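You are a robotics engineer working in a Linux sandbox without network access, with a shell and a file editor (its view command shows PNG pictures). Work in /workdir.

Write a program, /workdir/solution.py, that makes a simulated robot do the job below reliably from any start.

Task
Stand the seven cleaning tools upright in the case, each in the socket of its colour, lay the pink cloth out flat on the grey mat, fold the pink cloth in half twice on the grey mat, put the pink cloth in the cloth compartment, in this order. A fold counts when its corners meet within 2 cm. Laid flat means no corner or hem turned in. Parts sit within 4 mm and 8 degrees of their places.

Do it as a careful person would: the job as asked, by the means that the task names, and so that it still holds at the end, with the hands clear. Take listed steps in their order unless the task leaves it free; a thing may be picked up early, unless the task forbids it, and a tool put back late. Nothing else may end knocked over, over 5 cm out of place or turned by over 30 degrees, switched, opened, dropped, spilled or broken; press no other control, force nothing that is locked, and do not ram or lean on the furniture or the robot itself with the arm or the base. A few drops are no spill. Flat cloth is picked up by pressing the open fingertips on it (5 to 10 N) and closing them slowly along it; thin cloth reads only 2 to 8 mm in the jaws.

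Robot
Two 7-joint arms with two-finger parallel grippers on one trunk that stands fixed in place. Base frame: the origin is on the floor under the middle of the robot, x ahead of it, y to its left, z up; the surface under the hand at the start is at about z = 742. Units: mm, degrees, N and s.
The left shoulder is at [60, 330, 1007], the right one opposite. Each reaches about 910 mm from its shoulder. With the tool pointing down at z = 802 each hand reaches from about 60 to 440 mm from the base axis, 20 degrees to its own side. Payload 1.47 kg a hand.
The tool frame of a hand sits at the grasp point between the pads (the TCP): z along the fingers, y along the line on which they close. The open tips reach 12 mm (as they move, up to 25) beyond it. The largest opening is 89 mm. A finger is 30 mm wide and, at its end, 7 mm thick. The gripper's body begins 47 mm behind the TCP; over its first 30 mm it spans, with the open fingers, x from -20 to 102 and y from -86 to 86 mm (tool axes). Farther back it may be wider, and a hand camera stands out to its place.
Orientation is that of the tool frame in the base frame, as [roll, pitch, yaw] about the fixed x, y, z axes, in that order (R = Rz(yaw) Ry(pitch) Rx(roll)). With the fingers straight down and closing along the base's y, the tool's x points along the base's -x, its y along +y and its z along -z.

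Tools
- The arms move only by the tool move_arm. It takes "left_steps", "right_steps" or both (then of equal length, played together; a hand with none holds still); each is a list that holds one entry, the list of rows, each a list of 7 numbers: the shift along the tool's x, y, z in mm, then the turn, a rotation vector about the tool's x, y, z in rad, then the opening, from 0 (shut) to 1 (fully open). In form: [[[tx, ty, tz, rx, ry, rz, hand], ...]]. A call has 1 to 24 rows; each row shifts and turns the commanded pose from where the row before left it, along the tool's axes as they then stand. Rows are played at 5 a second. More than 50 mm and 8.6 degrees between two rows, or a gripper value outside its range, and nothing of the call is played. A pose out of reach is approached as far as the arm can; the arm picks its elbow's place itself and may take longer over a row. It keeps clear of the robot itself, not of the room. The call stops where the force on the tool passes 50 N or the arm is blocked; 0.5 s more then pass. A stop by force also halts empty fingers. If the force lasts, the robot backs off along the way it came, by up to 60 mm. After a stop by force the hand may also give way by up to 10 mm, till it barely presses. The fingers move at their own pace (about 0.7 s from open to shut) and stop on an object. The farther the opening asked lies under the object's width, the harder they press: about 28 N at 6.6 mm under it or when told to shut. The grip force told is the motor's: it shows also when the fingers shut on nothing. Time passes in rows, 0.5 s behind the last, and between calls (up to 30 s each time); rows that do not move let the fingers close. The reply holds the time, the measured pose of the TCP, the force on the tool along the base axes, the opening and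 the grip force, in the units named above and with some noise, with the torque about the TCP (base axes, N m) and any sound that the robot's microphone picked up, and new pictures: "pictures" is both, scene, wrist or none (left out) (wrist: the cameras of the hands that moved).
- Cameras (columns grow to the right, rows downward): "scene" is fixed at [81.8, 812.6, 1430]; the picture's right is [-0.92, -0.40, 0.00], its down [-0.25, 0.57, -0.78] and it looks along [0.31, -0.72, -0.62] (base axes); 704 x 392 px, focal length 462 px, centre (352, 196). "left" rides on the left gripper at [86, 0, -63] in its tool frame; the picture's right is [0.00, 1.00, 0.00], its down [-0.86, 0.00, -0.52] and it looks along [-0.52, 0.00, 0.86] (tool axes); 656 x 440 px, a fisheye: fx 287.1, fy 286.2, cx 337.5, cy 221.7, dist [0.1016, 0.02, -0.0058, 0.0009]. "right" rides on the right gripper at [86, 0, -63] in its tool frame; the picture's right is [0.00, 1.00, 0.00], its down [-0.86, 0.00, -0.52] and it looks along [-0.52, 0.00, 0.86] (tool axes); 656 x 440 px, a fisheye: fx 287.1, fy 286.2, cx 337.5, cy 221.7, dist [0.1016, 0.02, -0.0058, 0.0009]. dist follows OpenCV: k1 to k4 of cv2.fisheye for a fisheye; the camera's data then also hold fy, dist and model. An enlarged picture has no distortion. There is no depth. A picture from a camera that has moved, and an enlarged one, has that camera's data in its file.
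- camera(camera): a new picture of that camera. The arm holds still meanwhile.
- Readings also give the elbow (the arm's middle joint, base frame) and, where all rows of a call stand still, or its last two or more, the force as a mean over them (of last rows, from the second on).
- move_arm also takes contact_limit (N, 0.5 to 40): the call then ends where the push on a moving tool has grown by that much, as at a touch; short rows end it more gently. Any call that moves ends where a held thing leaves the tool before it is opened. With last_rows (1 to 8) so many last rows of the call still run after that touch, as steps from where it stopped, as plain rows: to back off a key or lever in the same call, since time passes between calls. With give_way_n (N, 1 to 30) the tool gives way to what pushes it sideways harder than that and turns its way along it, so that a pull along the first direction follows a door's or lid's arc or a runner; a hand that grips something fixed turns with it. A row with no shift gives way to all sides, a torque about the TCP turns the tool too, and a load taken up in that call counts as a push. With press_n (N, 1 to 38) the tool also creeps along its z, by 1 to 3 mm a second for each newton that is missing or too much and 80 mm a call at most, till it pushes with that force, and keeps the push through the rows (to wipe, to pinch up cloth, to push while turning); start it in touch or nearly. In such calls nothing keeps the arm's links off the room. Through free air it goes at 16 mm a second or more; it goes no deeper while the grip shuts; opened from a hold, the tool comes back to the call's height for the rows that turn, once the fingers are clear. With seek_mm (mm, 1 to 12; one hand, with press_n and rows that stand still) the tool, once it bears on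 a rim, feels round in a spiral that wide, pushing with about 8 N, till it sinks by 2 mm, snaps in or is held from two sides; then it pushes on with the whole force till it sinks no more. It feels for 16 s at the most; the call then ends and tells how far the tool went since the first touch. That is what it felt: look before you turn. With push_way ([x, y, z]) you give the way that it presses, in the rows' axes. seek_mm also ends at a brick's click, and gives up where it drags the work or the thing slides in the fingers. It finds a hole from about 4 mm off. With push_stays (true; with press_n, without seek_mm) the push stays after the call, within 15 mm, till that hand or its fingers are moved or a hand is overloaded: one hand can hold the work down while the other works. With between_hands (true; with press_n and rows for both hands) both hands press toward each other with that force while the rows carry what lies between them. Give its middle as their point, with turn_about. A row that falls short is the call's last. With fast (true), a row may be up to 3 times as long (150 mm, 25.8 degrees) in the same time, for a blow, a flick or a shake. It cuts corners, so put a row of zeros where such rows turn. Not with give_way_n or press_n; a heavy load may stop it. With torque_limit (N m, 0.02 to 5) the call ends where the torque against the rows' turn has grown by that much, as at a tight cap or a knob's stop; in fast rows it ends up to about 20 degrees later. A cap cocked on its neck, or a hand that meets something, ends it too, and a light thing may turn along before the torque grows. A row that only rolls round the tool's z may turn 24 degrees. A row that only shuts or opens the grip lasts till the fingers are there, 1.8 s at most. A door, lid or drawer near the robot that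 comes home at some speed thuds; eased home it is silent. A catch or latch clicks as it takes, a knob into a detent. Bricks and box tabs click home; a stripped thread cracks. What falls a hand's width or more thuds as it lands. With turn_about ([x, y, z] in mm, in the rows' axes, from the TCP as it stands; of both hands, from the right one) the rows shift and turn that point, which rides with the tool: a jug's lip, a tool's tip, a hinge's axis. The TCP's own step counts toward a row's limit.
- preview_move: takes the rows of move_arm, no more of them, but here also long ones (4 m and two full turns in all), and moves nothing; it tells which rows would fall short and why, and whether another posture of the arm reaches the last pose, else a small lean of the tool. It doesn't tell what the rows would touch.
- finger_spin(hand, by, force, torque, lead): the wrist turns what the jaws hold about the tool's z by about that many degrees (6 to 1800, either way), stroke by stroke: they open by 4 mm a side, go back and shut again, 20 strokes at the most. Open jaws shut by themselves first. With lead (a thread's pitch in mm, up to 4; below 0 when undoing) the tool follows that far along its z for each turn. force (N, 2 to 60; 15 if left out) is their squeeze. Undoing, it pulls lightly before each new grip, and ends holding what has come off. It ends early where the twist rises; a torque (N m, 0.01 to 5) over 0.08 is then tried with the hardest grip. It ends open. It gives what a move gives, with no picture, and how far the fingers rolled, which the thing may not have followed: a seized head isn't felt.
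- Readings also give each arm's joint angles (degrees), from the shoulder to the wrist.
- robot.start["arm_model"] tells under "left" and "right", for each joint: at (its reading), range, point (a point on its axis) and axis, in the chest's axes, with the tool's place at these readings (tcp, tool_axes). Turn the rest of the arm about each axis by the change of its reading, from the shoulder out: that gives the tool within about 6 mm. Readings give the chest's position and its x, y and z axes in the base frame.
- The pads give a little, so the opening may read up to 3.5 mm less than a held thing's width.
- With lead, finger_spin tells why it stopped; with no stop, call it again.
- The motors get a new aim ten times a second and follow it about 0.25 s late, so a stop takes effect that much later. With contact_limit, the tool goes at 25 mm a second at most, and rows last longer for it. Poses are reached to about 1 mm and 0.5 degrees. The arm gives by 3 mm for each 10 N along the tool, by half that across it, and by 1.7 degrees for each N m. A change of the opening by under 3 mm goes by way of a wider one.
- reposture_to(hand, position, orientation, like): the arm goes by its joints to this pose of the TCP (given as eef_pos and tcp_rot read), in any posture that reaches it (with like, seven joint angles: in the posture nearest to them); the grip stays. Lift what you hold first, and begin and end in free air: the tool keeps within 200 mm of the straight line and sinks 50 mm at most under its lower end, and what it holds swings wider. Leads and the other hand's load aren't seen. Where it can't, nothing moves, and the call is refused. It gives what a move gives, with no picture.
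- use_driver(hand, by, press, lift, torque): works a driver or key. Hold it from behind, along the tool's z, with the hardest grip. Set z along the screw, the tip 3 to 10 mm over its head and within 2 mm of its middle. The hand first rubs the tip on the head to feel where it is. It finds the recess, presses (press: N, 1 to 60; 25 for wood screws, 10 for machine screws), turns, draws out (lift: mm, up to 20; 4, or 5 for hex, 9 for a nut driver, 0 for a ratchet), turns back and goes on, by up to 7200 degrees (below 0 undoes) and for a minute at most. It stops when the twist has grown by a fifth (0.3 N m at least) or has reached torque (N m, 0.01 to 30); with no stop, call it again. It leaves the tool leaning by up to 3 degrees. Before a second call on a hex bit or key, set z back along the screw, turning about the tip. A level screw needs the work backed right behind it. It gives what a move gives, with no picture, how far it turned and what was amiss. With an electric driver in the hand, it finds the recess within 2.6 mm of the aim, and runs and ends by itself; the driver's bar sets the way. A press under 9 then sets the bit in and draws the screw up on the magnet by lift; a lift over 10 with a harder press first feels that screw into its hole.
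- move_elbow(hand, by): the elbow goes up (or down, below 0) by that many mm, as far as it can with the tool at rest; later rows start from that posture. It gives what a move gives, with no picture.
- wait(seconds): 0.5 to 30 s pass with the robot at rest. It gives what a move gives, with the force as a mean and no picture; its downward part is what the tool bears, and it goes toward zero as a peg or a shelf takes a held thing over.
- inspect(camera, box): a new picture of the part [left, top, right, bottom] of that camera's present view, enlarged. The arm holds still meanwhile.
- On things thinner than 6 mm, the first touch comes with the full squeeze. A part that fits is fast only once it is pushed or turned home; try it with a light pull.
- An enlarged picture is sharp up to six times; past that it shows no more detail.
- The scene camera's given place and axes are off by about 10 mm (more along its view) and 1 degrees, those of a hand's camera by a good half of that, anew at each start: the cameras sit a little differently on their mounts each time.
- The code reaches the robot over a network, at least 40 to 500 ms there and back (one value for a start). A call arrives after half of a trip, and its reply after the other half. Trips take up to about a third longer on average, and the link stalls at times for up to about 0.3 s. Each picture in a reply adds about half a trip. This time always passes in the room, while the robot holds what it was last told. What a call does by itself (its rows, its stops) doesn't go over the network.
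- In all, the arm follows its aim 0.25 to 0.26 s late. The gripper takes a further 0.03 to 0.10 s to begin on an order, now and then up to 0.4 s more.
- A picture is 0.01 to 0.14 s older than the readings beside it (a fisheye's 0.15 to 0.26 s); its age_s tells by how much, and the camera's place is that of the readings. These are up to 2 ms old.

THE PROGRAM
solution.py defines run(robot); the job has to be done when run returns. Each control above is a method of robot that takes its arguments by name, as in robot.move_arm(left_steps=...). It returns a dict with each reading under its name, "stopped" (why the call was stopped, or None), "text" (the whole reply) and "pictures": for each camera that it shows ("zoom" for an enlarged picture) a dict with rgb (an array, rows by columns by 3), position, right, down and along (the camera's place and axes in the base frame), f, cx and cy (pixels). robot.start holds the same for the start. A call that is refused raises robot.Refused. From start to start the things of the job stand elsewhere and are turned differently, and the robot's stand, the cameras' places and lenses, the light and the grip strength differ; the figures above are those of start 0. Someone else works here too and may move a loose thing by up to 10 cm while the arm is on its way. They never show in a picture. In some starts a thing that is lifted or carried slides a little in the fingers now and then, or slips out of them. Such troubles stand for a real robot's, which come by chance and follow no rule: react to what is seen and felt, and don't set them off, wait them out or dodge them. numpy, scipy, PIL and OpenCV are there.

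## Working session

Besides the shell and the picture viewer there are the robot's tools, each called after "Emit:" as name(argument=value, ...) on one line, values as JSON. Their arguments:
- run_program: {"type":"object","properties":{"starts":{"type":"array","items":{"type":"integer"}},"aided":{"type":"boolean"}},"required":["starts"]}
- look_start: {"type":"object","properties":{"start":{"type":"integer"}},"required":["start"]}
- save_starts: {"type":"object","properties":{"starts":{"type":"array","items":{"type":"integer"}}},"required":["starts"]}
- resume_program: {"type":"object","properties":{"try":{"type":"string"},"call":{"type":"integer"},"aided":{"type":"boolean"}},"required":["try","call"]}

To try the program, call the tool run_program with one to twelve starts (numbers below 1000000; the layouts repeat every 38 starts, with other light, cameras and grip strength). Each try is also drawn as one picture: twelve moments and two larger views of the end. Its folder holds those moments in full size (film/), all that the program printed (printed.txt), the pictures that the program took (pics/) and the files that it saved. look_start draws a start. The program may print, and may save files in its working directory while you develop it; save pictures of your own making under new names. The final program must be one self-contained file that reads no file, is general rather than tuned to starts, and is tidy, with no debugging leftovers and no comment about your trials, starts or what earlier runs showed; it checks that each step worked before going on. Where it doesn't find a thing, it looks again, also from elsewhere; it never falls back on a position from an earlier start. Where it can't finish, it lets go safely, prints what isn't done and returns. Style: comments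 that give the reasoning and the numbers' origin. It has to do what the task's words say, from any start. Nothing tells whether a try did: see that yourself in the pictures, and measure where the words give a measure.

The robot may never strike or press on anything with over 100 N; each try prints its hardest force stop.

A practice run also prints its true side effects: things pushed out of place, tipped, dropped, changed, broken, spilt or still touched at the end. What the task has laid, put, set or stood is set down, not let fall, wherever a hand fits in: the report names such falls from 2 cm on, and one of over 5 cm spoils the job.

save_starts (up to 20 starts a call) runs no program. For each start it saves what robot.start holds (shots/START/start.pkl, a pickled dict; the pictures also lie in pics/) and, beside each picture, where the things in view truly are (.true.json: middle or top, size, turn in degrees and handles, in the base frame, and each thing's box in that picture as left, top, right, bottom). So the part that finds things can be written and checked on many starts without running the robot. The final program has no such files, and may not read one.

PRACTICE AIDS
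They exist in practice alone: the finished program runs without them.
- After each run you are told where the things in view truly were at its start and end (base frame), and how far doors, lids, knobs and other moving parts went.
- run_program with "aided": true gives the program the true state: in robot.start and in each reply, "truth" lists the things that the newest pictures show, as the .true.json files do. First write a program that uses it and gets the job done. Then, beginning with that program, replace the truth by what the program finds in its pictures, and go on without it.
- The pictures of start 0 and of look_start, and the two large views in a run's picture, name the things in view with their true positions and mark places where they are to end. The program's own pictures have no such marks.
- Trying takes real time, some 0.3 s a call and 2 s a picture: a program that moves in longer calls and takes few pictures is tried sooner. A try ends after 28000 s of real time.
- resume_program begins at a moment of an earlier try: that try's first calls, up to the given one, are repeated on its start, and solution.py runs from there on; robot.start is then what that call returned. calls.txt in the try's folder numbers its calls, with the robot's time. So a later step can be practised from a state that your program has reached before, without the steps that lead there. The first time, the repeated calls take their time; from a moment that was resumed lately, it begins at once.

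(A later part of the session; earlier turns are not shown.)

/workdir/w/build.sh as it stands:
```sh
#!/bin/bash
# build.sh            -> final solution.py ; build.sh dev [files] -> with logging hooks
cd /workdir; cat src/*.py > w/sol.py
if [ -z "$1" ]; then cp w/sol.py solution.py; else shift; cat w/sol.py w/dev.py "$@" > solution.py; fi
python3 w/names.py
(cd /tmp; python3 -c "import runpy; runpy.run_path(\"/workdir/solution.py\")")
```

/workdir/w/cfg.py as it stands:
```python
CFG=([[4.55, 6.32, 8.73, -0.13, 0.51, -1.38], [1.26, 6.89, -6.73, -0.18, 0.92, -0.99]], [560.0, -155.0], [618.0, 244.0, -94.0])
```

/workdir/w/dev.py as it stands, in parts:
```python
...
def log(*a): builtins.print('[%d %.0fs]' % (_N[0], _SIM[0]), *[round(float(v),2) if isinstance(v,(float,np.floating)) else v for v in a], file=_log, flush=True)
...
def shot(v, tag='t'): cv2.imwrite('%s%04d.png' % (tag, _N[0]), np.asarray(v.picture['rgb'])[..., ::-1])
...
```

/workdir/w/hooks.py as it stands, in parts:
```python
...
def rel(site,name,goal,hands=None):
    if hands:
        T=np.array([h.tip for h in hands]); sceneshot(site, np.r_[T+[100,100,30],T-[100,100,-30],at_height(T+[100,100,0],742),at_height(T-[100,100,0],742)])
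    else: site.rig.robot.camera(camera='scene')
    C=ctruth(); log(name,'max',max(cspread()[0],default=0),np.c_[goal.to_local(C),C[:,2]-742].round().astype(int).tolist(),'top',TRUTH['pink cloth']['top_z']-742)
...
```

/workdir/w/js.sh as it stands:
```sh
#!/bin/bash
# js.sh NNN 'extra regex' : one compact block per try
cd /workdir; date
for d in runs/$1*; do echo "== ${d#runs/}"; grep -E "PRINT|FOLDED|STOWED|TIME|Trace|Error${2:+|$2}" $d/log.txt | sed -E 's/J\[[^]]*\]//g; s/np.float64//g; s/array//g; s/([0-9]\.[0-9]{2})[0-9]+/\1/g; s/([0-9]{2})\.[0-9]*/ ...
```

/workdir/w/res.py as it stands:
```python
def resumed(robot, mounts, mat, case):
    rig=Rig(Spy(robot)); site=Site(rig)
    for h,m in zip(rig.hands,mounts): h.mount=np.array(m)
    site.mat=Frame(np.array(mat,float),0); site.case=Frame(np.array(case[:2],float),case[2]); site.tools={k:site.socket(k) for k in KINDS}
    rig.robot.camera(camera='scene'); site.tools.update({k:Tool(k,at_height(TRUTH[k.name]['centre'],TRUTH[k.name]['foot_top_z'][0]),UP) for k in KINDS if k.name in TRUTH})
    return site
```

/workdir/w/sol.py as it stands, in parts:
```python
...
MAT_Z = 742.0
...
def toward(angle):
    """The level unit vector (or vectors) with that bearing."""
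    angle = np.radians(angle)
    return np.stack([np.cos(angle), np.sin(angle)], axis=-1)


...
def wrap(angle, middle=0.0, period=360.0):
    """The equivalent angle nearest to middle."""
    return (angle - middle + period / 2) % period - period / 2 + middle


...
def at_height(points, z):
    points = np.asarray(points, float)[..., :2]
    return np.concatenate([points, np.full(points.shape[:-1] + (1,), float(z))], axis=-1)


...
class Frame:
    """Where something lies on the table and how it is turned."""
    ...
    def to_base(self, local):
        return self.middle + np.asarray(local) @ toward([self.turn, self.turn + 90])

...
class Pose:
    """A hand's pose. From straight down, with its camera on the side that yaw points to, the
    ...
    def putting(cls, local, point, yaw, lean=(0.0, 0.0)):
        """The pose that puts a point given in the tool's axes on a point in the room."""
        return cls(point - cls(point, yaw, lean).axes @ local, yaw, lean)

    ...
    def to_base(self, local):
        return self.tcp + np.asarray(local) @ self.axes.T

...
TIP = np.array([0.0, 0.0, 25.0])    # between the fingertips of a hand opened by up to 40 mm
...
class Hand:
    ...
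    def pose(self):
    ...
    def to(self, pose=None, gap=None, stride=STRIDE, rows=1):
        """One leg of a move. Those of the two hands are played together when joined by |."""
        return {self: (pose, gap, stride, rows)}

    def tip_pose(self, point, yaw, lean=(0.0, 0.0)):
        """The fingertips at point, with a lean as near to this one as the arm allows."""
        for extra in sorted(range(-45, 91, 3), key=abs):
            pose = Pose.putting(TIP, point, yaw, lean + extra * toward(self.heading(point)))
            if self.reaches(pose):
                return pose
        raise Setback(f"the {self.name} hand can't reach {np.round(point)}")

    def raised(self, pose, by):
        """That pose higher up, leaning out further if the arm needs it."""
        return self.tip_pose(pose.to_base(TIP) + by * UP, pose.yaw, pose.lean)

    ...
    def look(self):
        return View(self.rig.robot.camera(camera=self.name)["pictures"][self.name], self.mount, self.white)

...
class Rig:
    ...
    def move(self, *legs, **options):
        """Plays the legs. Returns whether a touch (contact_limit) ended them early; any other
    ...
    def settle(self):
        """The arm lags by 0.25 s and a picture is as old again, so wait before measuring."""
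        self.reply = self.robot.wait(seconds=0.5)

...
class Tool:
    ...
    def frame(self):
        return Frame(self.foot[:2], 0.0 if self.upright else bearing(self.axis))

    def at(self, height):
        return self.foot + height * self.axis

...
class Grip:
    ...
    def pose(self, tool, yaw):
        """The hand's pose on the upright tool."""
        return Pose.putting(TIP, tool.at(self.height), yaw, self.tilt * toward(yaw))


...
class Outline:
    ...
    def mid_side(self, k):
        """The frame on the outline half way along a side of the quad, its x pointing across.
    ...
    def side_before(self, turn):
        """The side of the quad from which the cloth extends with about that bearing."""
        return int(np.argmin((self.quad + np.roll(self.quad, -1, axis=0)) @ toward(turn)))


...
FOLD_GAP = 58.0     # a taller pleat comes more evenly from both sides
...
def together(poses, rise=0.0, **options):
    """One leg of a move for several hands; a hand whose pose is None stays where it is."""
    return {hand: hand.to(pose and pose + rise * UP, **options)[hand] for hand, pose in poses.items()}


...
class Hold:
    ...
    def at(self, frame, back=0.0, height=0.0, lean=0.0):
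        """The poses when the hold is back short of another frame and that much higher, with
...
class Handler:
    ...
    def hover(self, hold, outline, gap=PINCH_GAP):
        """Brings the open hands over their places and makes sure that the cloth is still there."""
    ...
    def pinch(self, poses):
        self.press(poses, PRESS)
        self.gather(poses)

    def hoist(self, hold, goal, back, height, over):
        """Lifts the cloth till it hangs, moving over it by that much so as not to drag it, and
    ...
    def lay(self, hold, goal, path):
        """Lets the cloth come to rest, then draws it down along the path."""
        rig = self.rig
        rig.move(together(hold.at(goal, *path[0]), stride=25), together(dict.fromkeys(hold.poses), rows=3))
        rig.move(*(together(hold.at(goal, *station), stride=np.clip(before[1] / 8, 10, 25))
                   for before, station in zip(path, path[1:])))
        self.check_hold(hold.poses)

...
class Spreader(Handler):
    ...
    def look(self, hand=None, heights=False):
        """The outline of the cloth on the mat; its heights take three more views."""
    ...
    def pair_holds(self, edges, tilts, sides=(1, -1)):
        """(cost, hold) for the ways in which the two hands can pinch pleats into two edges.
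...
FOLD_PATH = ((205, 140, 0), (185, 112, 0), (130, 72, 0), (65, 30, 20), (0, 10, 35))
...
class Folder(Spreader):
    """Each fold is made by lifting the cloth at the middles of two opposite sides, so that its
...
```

```bash
cd /workdir/w; cat > exp20.py <<'E'
def snap(site,name,goal,cams=True):
    rig=site.rig; rig.settle(); rel(site,name,goal,list(rig.hands))
    if cams: shot(rig.right.look(),'t')
def run(robot):
    site=resumed(robot,*CFG); f=Folder(site); rig=site.rig; L,R=rig.hands; mat=site.mat
    try:
        o=f.look()
        k=o.side_before(90)
        edges=[Frame(e.to_base((48,0)),e.turn) for e in (o.mid_side(k),o.mid_side(k+2))]
        holds=[(c,h) for c,h in f.pair_holds(edges,(12,)) if abs(wrap(h.frame.turn-180))<45 and h.poses[L].yaw>0 and h.poses[R].yaw<0]
        hold=min(holds,key=lambda x:x[0])[1]
        goal=Frame(mat.middle+(40,0),wrap(180,hold.frame.turn))
        f.pinch(f.hover(hold,o,FOLD_GAP))
        f.hoist(hold,goal,*FOLD_PATH[0][:2],over=0)
        path=((205, 140, 0), (185, 112, 0), (130, 72, 10), (65, 35, 25), (0, 15, 35))
        snap(site,'hang1',goal)
        f.lay(hold,goal,path)
        snap(site,'FOLDED1',goal)
        # book
        g2=Frame(mat.middle+(-70,-20),90)     # right hand leads toward -y
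        W=hold.width; S=34
        def book(mid,z,phi,la,lb,tilt=0):
            d=S+(W-S)*np.cos(np.radians(phi*90/85)); P={}
            for h,l in ((R,la),(L,lb)):
                yaw=h.side*(90-phi); out=toward(yaw+90*h.side)
                n=np.array([0,np.cos(np.radians(tilt)),np.sin(np.radians(tilt))])
                P[h]=Pose.putting(TIP,at_height(mid,MAT_Z+z)+h.side*d/2*n,yaw,-12*toward(yaw)-l*out)
            return P
        start=g2.to_base((190,0))
        rig.move(together(hold.at(goal,30,80),stride=20),together(hold.at(goal,90,140),stride=20),together(book(start,145,0,0,0),stride=20))
        rig.move(*(together(book(start,145,p,l,l),stride=10) for p,l in ((20,0),(40,10),(55,22))))
        snap(site,'half',g2)
        rig.move(*(together(book(start,145,p,l,l),stride=10) for p,l in ((70,36),(85,42))))
        snap(site,'closed',g2)
        rig.move(*(together(book(g2.to_base((b,0)),z,85,la,84-la,la-42),stride=12) for b,z,la in ((170,115,44),(120,75,50),(60,40,54),(12,28,54))))
        snap(site,'laid',g2)
        rig.move(R.to(gap=14,rows=2),R.to(R.pose+at_height(-70*toward(g2.turn),10),stride=10))
        snap(site,'one',g2)
        rig.move(R.to(R.pose+at_height(-120*toward(g2.turn),80)))
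        rig.move(L.to(L.tip_pose(at_height(g2.to_base((-3,0)),MAT_Z+22),L.pose.yaw,-12*toward(L.pose.yaw)+20*toward(g2.turn)),stride=8))
        snap(site,'top',g2)
        rig.move(L.to(gap=20,rows=2),L.to(L.raised(L.pose+at_height(-45*toward(g2.turn),0),-3),stride=10))
        rig.move(L.to(L.raised(L.pose,80)))
        snap(site,'FOLDED',g2)
        o=f.look(); log(o.sides,o.missing)
    except Exception:
        log(traceback.format_exc())
E
cd ..; w/build.sh dev w/cfg.py w/res.py w/hooks.py w/exp20.py
```

```text
(no output)
```

Emit:
resume_program(try="034_start7", call=138, aided=true)

```text
start 7: the program ran to its end; ended at 382 s after 66 calls; force stops 0; side effects: none; picture: runs/065_start7/film.png
truly, at the start (base frame, mm): black kit case middle [618.0, 244.0, 755.0], turned -94.0 degrees; blue screen spray middle [405.0, 447.0, 788.0], turned 42.0 degrees; red air duster middle [441.0, 161.0, 792.0], turned -107.0 degrees; purple dropper bottle middle [427.0, 94.0, 779.0], turned -81.0 degrees; yellow keyboard brush middle [385.0, 283.0, 783.0], turned -88.0 degrees; green gel pot middle [462.0, 235.0, 768.0], turned 141.0 degrees; orange swab tube middle [383.0, 205.0, 782.0], turned 174.0 degrees; teal lens pen middle [472.0, 94.0, 778.0], turned 41.0 degrees; pink cloth middle [587.0, -113.0, 760.0], its own corners [[494.0, -69.0, 757.0], [564.0, -99.0, 743.0], [570.0, -166.0, 765.0], [652.0, -12.0, 743.0]], 32% lying open; grey mat top [560.0, -155.0, 742.0], turned -90.0 degrees; cloth compartment top [615.0, 189.0, 746.0], turned -94.0 degrees
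truly, at the end (base frame, mm): black kit case middle [618.0, 244.0, 755.0], turned -94.0 degrees; blue screen spray middle [405.0, 447.0, 788.0], turned 42.0 degrees; red air duster middle [441.0, 161.0, 792.0], turned -107.0 degrees; purple dropper bottle middle [427.0, 94.0, 779.0], turned -81.0 degrees; yellow keyboard brush middle [385.0, 283.0, 783.0], turned -88.0 degrees; green gel pot middle [462.0, 235.0, 768.0], turned 141.0 degrees; orange swab tube middle [383.0, 205.0, 782.0], turned 174.0 degrees; teal lens pen middle [472.0, 94.0, 778.0], turned 41.0 degrees; pink cloth middle [492.0, -139.0, 749.0], its own corners [[567.0, -79.0, 744.0], [556.0, -76.0, 744.0], [545.0, -66.0, 745.0], [537.0, -68.0, 744.0]], 25% lying open; grey mat top [560.0, -155.0, 742.0], turned -90.0 degrees; cloth compartment top [615.0, 189.0, 746.0], turned -94.0 degrees; teal t-shirt middle [388.0, 836.0, 784.0], its own corners (two of the hem, then the upper outer ends) [[295.0, 828.0, 744.0], [399.0, 855.0, 742.0], [308.0, 708.0, 752.0], [320.0, 896.0, 741.0]], the middle of its top edge [499.0, 804.0, 744.0], 12% lying open; light switch rocker middle [886.0, -330.0, 1143.0], turned to 7.0 degrees (shut -7.0, open 7.0)
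truly, parts that move: light switch rocker turns from -7 (shut) to 7 (open) degrees: 7 at the start, 7 to 7 on the way, 7 at the end
```

```bash
cd /workdir; W=200 w/js.sh 065 'max|pinched|gathered|^ |Setback|Fell'; python3 w/mont.py 4 400 runs/065*/s0*.png runs/065*/t0*.png runs/065*/o0*.png
```

```text
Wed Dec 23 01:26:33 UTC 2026
== 065_start7
[19] gathered [-115 -110 98 112] [([-1.5,-64]),([-1.3,66])]
[20] pinched l 2.7 corner [75 -90 9.7]
[20] pinched r 4.7 corner [70 -108 11]
[24] hang1 max 32 [[204,117,19],[179,-124,36],[209,-133,44],[216,105,22]] top 162
[30] FOLDED1 max 12 [[109,133,1],[106,-128,1],[99,-131,1],[113,121,2]] top 29
[37] half max 49 [[120,-66,32],[254,-68,40],[278,-58,41],[119,-18,19]] top 160
[41] closed max 68 [[193,-70,37],[193,-59,40],[226,-68,39],[171,-31,20]] top 157
[45] laid max 52 [[98,-77,2],[106,-63,1],[135,-40,1],[107,-47,2]] top 50
[49] one max 51 [[99,-77,3],[106,-63,1],[135,-40,1],[107,-47,2]] top 50
[54] top max 31 [[96,-77,2],[99,-66,2],[108,-55,4],[107,-47,2]] top 52
[59] FOLDED max 31 [[96,-77,2],[99,-66,2],[109,-55,3],[107,-47,2]] top 28
```

View /workdir/w/a.png

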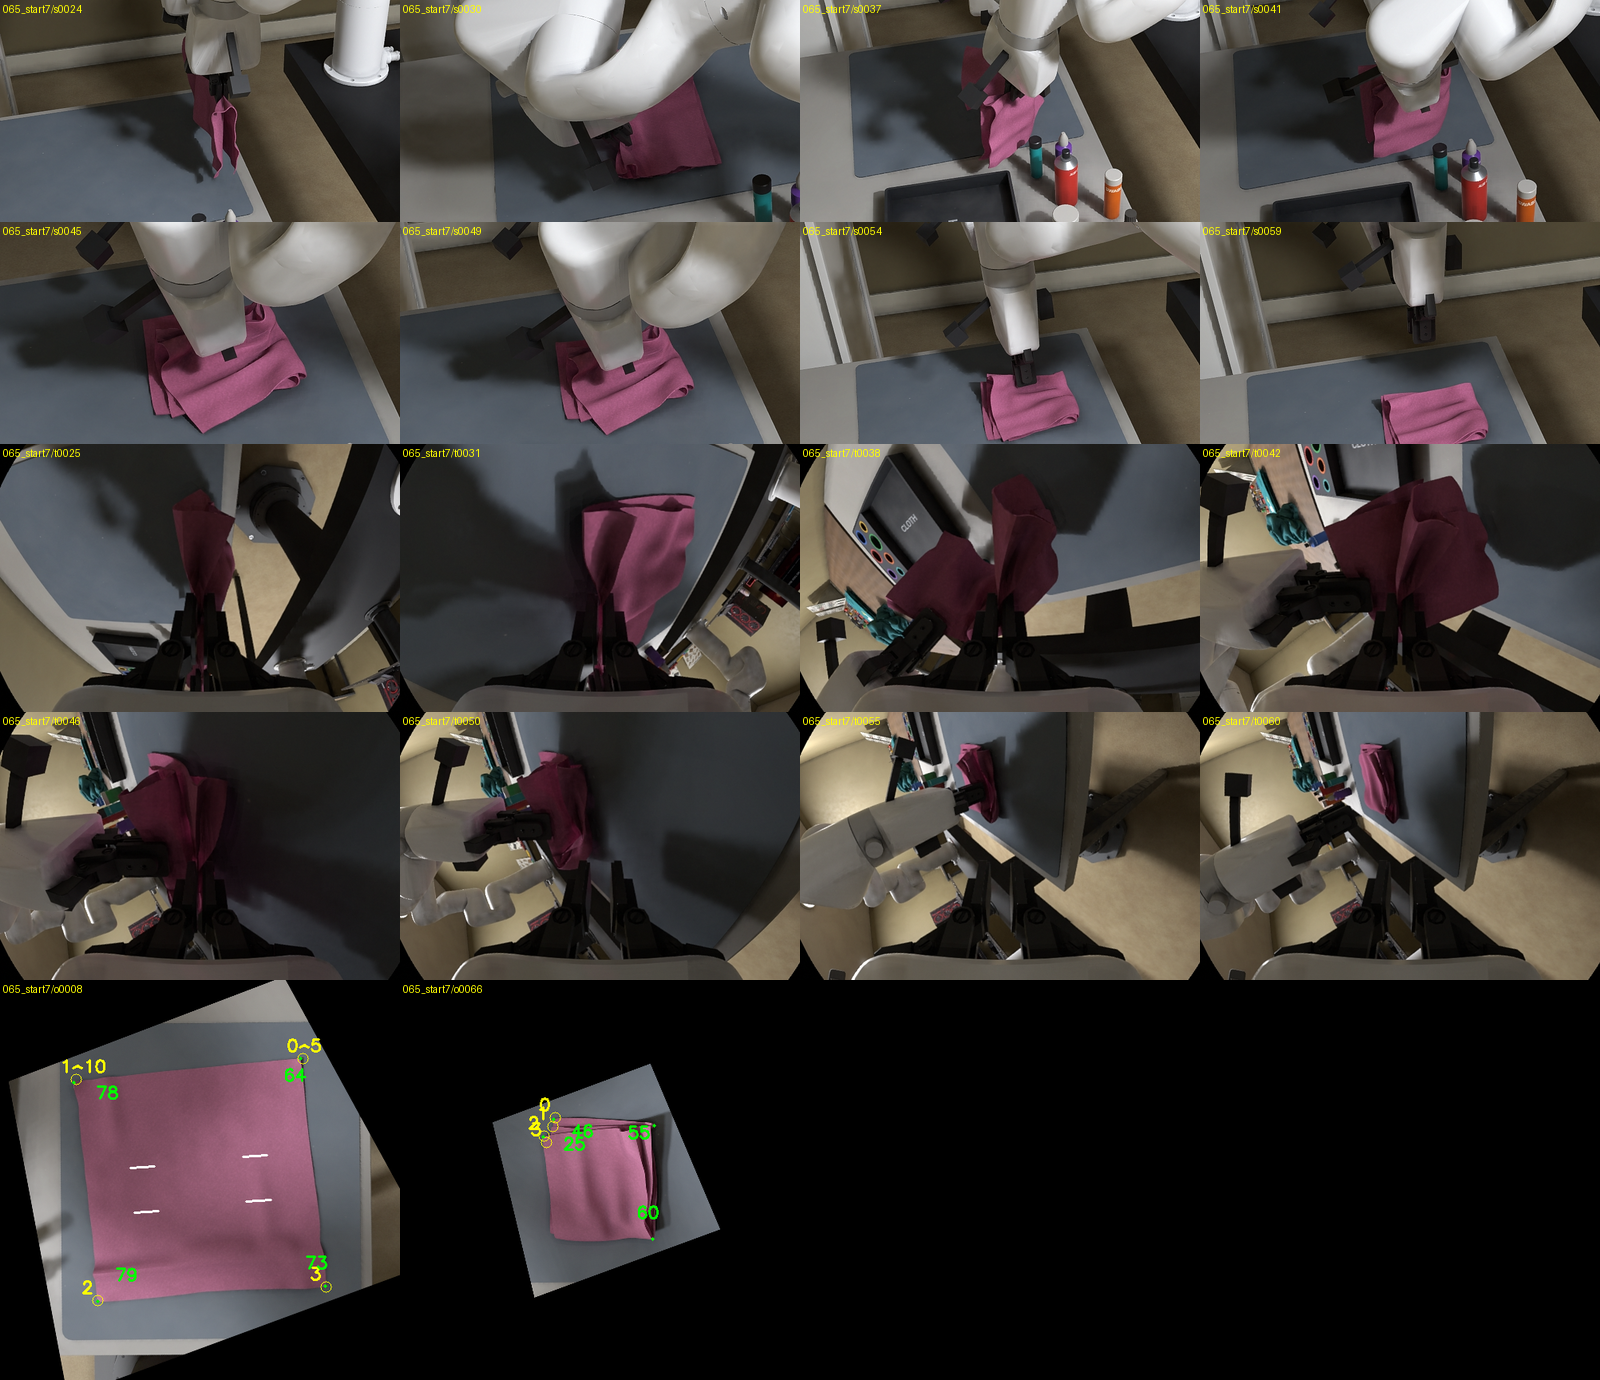

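```bash
cd /workdir/w
cat > lib20.py <<'E'
def snap(site,name,goal,pic=False):
    rig=site.rig; rig.settle(); rel(site,name,goal,list(rig.hands) if pic else None)
def quarter_fold(f,AT,tilt=12,gap=FOLD_GAP):
    site=f.site; rig=f.rig; L,R=rig.hands; mat=site.mat
    o=f.look(); k=o.side_before(90)
    edges=[Frame(e.to_base((118-AT,0)),e.turn) for e in (o.mid_side(k),o.mid_side(k+2))]
    holds=[(c,h) for c,h in f.pair_holds(edges,(tilt,)) if abs(wrap(h.frame.turn-180))<45 and h.poses[L].yaw>0 and h.poses[R].yaw<0]
    hold=min(holds,key=lambda x:x[0])[1]
    goal=Frame(mat.middle+(40,0),wrap(180,hold.frame.turn))
    f.pinch(f.hover(hold,o,gap))
    return hold,goal
def booker(rig,W,S=34):
    L,R=rig.hands
    def book(mid,z,phi,la,lb,tilt=0,pitch=12,S=S):
        d=S+(W-S)*np.cos(np.radians(min(phi,85)*90/85)); P={}
        for h,l in ((R,la),(L,lb)):
            yaw=h.side*(90-phi); out=toward(yaw+90*h.side)
            n=np.array([0,np.cos(np.radians(tilt)),np.sin(np.radians(tilt))])
            P[h]=Pose.putting(TIP,at_height(mid,MAT_Z+z)+h.side*d/2*n,yaw,-pitch*toward(yaw)-l*out)
        return P
    return book
E
cat > exp21.py <<'E'
def run(robot):
    site=resumed(robot,*CFG); f=Folder(site); rig=site.rig; L,R=rig.hands; mat=site.mat
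    try:
        hold,goal=quarter_fold(f,88)
        g2=Frame(mat.middle+(-70,-20),90); start=g2.to_base((190,0)); book=booker(rig,hold.width)
        rig.move(together(hold.at(hold.frame,0,140),stride=20),together(book(start,150,0,0,0),stride=20))
        snap(site,'open',g2,True)
        rig.move(*(together(book(start,150,p,l,l),stride=10) for p,l in ((20,0),(40,10),(55,22),(70,36),(85,42))))
        for pitch,side in ((12,0),(12,0.5),(-5,0),(28,0),(12,0)):
            at=lambda b:g2.to_base((b,-side*b*0.6))
            rig.move(together(book(at(190),150,85,42,42,0,pitch),stride=20))
            snap(site,f'closed {pitch} {side}',g2); shot(R.look(),'t')
            rig.move(*(together(book(at(b),z,85,la,84-la,la-42,pitch),stride=12) for b,z,la in ((170,115,44),(120,75,50),(60,40,54),(0,28,54))))
            snap(site,'laid',g2,True)
            rig.move(together(book(at(40),100,85,45,39,3,pitch),stride=20),together(book(at(90),150,85,42,42,0,pitch),stride=20))
    except Exception:
        log(traceback.format_exc())
E
cd ..; w/build.sh dev w/cfg.py w/res.py w/hooks.py w/lib20.py w/exp21.py
```

```text
(no output)
```

Emit:
resume_program(try="034_start7", call=138, aided=true)

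```text
start 7: the program ran to its end; ended at 398 s after 66 calls; force stops 0; side effects: kit cloth is still touched; picture: runs/066_start7/film.png
truly, at the start (base frame, mm): black kit case middle [618.0, 244.0, 755.0], turned -94.0 degrees; blue screen spray middle [405.0, 447.0, 788.0], turned 42.0 degrees; red air duster middle [441.0, 161.0, 792.0], turned -107.0 degrees; purple dropper bottle middle [427.0, 94.0, 779.0], turned -81.0 degrees; yellow keyboard brush middle [385.0, 283.0, 783.0], turned -88.0 degrees; green gel pot middle [462.0, 235.0, 768.0], turned 141.0 degrees; orange swab tube middle [383.0, 205.0, 782.0], turned 174.0 degrees; teal lens pen middle [472.0, 94.0, 778.0], turned 41.0 degrees; pink cloth middle [587.0, -113.0, 760.0], its own corners [[494.0, -69.0, 757.0], [564.0, -99.0, 743.0], [570.0, -166.0, 765.0], [652.0, -12.0, 743.0]], 32% lying open; grey mat top [560.0, -155.0, 742.0], turned -90.0 degrees; cloth compartment top [615.0, 189.0, 746.0], turned -94.0 degrees
truly, at the end (base frame, mm): black kit case middle [618.0, 244.0, 755.0], turned -94.0 degrees; blue screen spray middle [405.0, 447.0, 788.0], turned 42.0 degrees; red air duster middle [441.0, 161.0, 792.0], turned -107.0 degrees; purple dropper bottle middle [427.0, 94.0, 779.0], turned -81.0 degrees; yellow keyboard brush middle [385.0, 283.0, 783.0], turned -88.0 degrees; green gel pot middle [462.0, 235.0, 768.0], turned 141.0 degrees; orange swab tube middle [383.0, 205.0, 782.0], turned 174.0 degrees; teal lens pen middle [472.0, 94.0, 778.0], turned 41.0 degrees; pink cloth middle [479.0, -85.0, 846.0], its own corners [[549.0, -78.0, 788.0], [542.0, -80.0, 787.0], [547.0, -73.0, 794.0], [537.0, -88.0, 778.0]], 10% lying open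; grey mat top [560.0, -155.0, 742.0], turned -90.0 degrees; cloth compartment top [615.0, 189.0, 746.0], turned -94.0 degrees
truly, parts that move: light switch rocker turns from -7 (shut) to 7 (open) degrees: 7 at the start, 7 to 7 on the way, 7 at the end
```

```bash
cd /workdir; W=200 w/js.sh 066 'max|pinched|gathered|^ |Setback|Fell'; python3 w/mont.py 4 400 runs/066*/s0*.png runs/066*/t0*.png
```

```text
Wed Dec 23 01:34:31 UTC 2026
== 066_start7
[19] gathered [-110 -108 102 115] [([2.3,-83]),([-0.8,84])]
[20] pinched l 3.1 corner [58 -89 15]
[20] pinched r 2.8 corner [51 -105 15]
[24] open max 30 [[64,-13,36],[323,-16,45],[329,-6,53],[59,17,37]] top 168
[28] closed 12 0 max 34 [[194,-51,42],[195,-53,46],[205,-59,52],[182,-41,33]] top 161
[32] laid max 23 [[89,-61,1],[92,-57,3],[104,-43,3],[94,-53,1]] top 44
[37] closed 12 0.5 max 28 [[193,-112,44],[197,-108,46],[206,-112,51],[185,-103,34]] top 162
[41] laid max 22 [[85,-68,2],[89,-62,3],[101,-52,5],[86,-67,1]] top 45
[45] closed -5 0 max 77 [[175,-83,62],[207,-78,60],[216,-81,68],[149,-51,42]] top 170
[49] laid max 24 [[76,-83,6],[84,-73,3],[93,-65,5],[77,-75,2]] top 56
[53] closed 28 0 max 26 [[193,-30,33],[193,-29,38],[197,-35,43],[187,-15,28]] top 178
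[57] laid max 17 [[95,-44,1],[101,-37,1],[106,-31,3],[102,-29,1]] top 60
[61] closed 12 0 max 27 [[194,-59,43],[195,-56,45],[201,-61,52],[188,-46,33]] top 160
[65] laid max 16 [[86,-66,2],[91,-60,2],[97,-54,4],[92,-56,1]] top 45
```

View /workdir/w/a.png

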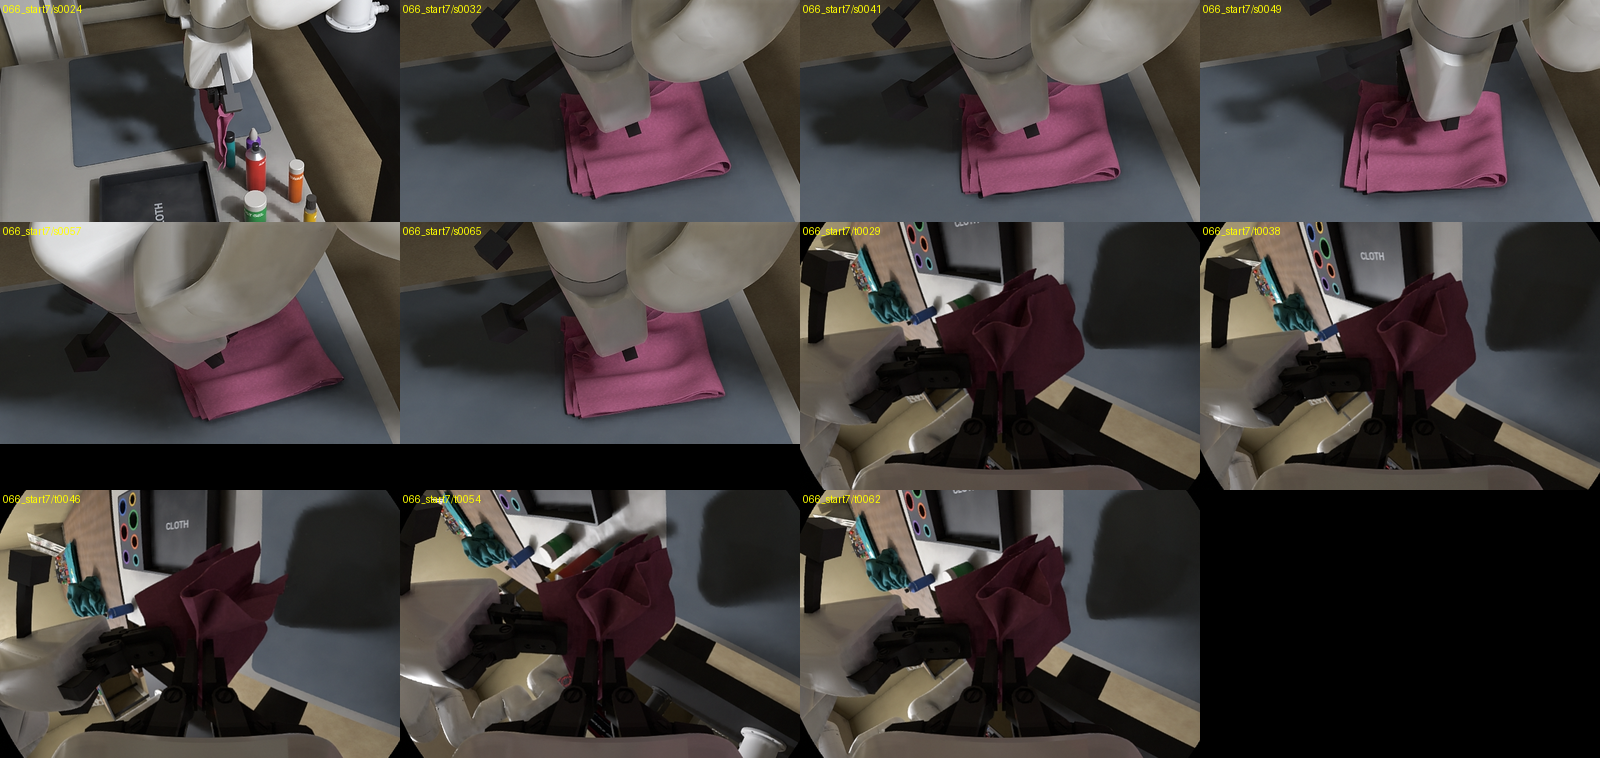

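```bash
cd /workdir/w
sed -i 's/quarter_fold(f,88)/quarter_fold(f,112)/; s/for pitch,side in .*/for pitch,side in ((12,0),(28,0),(28,-0.6)):/' exp21.py
cd ..; w/build.sh dev w/cfg.py w/res.py w/hooks.py w/lib20.py w/exp21.py
```

```text
(no output)
```

Emit:
resume_program(try="034_start7", call=138, aided=true)

```text
start 7: the program ran to its end; ended at 369 s after 50 calls; force stops 0; side effects: kit cloth is still touched; picture: runs/067_start7/film.png
truly, at the start (base frame, mm): black kit case middle [618.0, 244.0, 755.0], turned -94.0 degrees; blue screen spray middle [405.0, 447.0, 788.0], turned 42.0 degrees; red air duster middle [441.0, 161.0, 792.0], turned -107.0 degrees; purple dropper bottle middle [427.0, 94.0, 779.0], turned -81.0 degrees; yellow keyboard brush middle [385.0, 283.0, 783.0], turned -88.0 degrees; green gel pot middle [462.0, 235.0, 768.0], turned 141.0 degrees; orange swab tube middle [383.0, 205.0, 782.0], turned 174.0 degrees; teal lens pen middle [472.0, 94.0, 778.0], turned 41.0 degrees; pink cloth middle [587.0, -113.0, 760.0], its own corners [[494.0, -69.0, 757.0], [564.0, -99.0, 743.0], [570.0, -166.0, 765.0], [652.0, -12.0, 743.0]], 32% lying open; grey mat top [560.0, -155.0, 742.0], turned -90.0 degrees; cloth compartment top [615.0, 189.0, 746.0], turned -94.0 degrees
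truly, at the end (base frame, mm): black kit case middle [618.0, 244.0, 755.0], turned -94.0 degrees; blue screen spray middle [405.0, 447.0, 788.0], turned 42.0 degrees; red air duster middle [441.0, 161.0, 792.0], turned -107.0 degrees; purple dropper bottle middle [427.0, 94.0, 779.0], turned -81.0 degrees; yellow keyboard brush middle [385.0, 283.0, 783.0], turned -88.0 degrees; green gel pot middle [462.0, 235.0, 768.0], turned 141.0 degrees; orange swab tube middle [383.0, 205.0, 782.0], turned 174.0 degrees; teal lens pen middle [472.0, 94.0, 778.0], turned 41.0 degrees; pink cloth middle [436.0, -84.0, 835.0], its own corners [[501.0, -79.0, 789.0], [484.0, -101.0, 791.0], [489.0, -97.0, 788.0], [491.0, -102.0, 783.0]], 10% lying open; grey mat top [560.0, -155.0, 742.0], turned -90.0 degrees; cloth compartment top [615.0, 189.0, 746.0], turned -94.0 degrees
truly, parts that move: light switch rocker turns from -7 (shut) to 7 (open) degrees: 7 at the start, 7 to 7 on the way, 7 at the end
```

```bash
cd /workdir; W=200 w/js.sh 067 'max|pinched|gathered|^ |Setback|Fell'; python3 w/mont.py 4 400 runs/067*/s0*.png runs/067*/t0*.png
```

```text
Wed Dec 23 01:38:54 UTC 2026
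== 067_start7
[19] gathered [-112 -108 112 111] [([1.1,-106]),([-1.1,109])]
[20] pinched l 4.1 corner [29 104 12]
[20] pinched r 3.6 corner [31 -106 19]
[24] open max 28 [[54,-26,44],[323,-12,42],[326,-2,40],[51,1,37]] top 163
[28] closed 12 0 max 29 [[199,-54,52],[189,-46,52],[204,-51,48],[175,-51,43]] top 158
[32] laid max 35 [[83,-59,11],[101,-43,1],[110,-39,1],[89,-52,1]] top 40
[37] closed 28 0 max 26 [[194,-39,45],[174,-24,49],[179,-30,46],[170,-29,38]] top 160
[41] laid max 39 [[88,-50,6],[101,-30,1],[116,-22,1],[93,-39,1]] top 44
[45] closed 28 -0.6 max 23 [[195,27,43],[177,41,48],[181,36,45],[178,33,40]] top 160
[49] laid max 48 [[87,-45,2],[107,-17,1],[119,-9,1],[95,-17,1]] top 47
```

View /workdir/w/a.png

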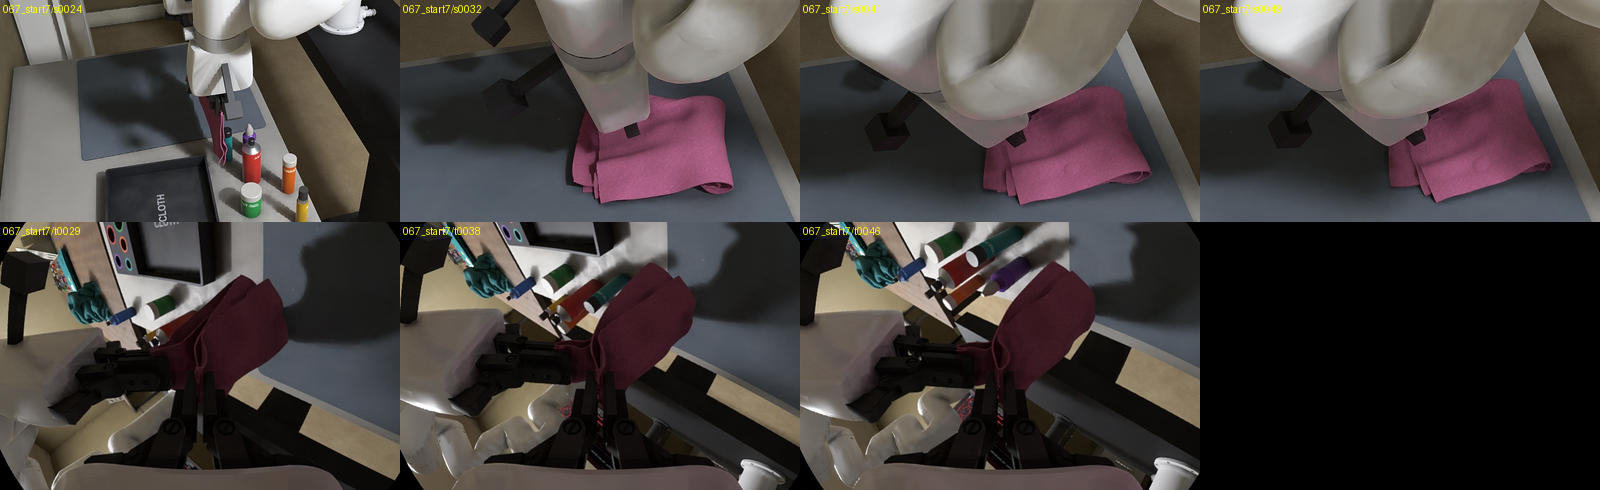

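```bash
cd /workdir; cp -r src old/src_0140; cat w/sub.py; sed -n 46,80p src/35_site.py; cat w/t9.py
```

```text
def sub(p,a,b):
    p='/workdir/'+p; s=open(p).read(); assert s.count(a)==1,(s.count(a),a); open(p,'w').write(s.replace(a,b))
def between(p,a,b,new):
    p='/workdir/'+p; s=open(p).read(); i=s.index(a); j=s.index(b,i) if b else len(s); open(p,'w').write(s[:i]+new+s[j:])
    def packed(self, kind):
        tool = self.tools.get(kind)
        return tool is not None and tool.upright and length(tool.foot - self.socket(kind).foot) < 4

    def on_table(self, points, margin=0.0):
        local = self.mat.to_local(points)
        return np.all((local > TABLE_FROM_MAT[0] + margin) & (local < TABLE_FROM_MAT[1] - margin), axis=-1)

    def ground(self, points):
        """The height of what a thing would rest on at these places."""
        def within(local, size):
            return np.all(np.abs(local) < size / 2, axis=-1)

        in_case = self.case.to_local(points)
        return np.select([within(in_case - COMPARTMENT_AT, COMPARTMENT_SIZE), within(in_case, CASE_SIZE),
                          within(self.mat.to_local(points), MAT_SIZE)], [CASE_FLOOR, CASE_TOP, MAT_Z], TABLE_Z)

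    def case_distance(self, points):
        local = self.case.to_local(points)
        hollow = np.abs(local - COMPARTMENT_AT).max(axis=1) - COMPARTMENT_SIZE / 2
        solid = outside(*(np.abs(local) - CASE_SIZE / 2).T, points[:, 2] - CASE_TOP)
        return np.maximum(solid, np.minimum(-hollow, points[:, 2] - CASE_FLOOR))

    def fixed_clearance(self, points):
        """The least distance of these points from the table, the wall and the case."""
        wall = TABLE_FROM_MAT[1, 0] - self.mat.to_local(points)[:, 0].max()
        return min(points[:, 2].min() - TABLE_Z, wall, self.case_distance(points).min())

    def tool_clearance(self, points, ignore=None):
        return min((tool.distance(points).min() for tool in self.tools.values() if tool.kind is not ignore),
                   default=np.inf)

    def clearance(self, points):
        return min(self.fixed_clearance(points), self.tool_clearance(points))

from t8 import *
import sol
def go(s,anchor=None):
    site=dry(s); site.tools={k:site.socket(k) for k in KINDS}; f=Folder(site); M=site.mat.to_base; out=[]; rig=site.rig
    sol.log=lambda *a: out.append(' '.join('%.0f'%v if isinstance(v,float) else str(np.round(v).astype(int)) if isinstance(v,(list,np.ndarray)) else str(v) for v in a)) if a[0][:4] in ('fold','stow','anch','pull') else None
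    sol.Outline.still_in=lambda *a: True; sol.Hand.look=sol.Hand.look_closely=lambda *a: None
    f.outer_hem=lambda *a:np.zeros(2)
    G=[]; lay=f.lay
    def lay2(h,g,p): G.append(g); out.append('@%s/%d'%(np.round(g.middle-site.mat.middle).astype(int),wrap(g.turn))); lay(h,g,p); out.append(str([int(length(x.pose.lean)) for x in h.poses]))
    f.lay=lay2
    def seen(*a): out.append('clr%d'%arm_clearance({h:h.pose for h in rig.hands},89)); return poly(G[-1].to_base([(60,-70),(150,-80),(230,0),(150,80),(60,70)]))
    sol.Outline.seen=seen
    def look(hand,**k):
        A=G[-1].to_local(rig.other(hand).tip); m=np.array([1,np.sign(A[1])]); A=A*m+(20,15); B=A+250*toward(-45); P=np.array([B,A,B+200*toward(-135)])*m
        out.append('clr%d'%arm_clearance({h:h.pose for h in rig.hands},89)); return poly(G[-1].to_base(P[::int(m[1])]))
    f.look=look
    t=time.time(); T=truth(s)['pink cloth']; c=np.array(T['own_corners'][3][:2]); b=bearing(np.array(T['centre'][:2])-c)
    def step(fn):
        try: fn()
        except (Setback,IndexError) as e: out.append('SETBACK %s'%e); f.let_go()
        rig.rest(rig.left); out.append('|')
    step(lambda:f.open_up(poly(np.array([c,c+75*toward(b-45)]+[c+105*toward(b)+75*toward(b+a) for a in range(-110,111,10)]+[c+75*toward(b+45)]))))
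    pulls=list(f.pulls)
    if len(G)<3: out.append('FEW'); G.append(Frame(M((40,0)),180))
    step(lambda:f.lay_by_end(poly(G[-1].to_base([(185,-135),(185,135),(-10,135),(-60,0),(-10,-135)]))) or out.append('NOEND'))
    P=[G[2].to_base(rectangle(-30,225,133))]; draw=f.draw
    def draw2(h,fr,a,b): draw(h,fr,a,b); P.append(P[-1]-a*toward(fr.turn))
    f.draw=draw2
    for t_ in pulls[:4]: step(lambda:f.pull(poly(P[-1]),t_))
    step(lambda:f.fold_once(poly(P[min(2,len(P)-1)])))
    step(lambda:f.fold_again(poly(G[-1].to_base(OBLONG))))
    step(lambda:f.stow(poly(G[-1].to_base(PACKET))))
    print(s,site.mat.middle,' '.join(out).replace('  ',' ').replace('[ ','['),'sim %d cpu %d'%(rig.robot.n,time.time()-t))
for s in map(int,sys.argv[1:]): go(s)
```

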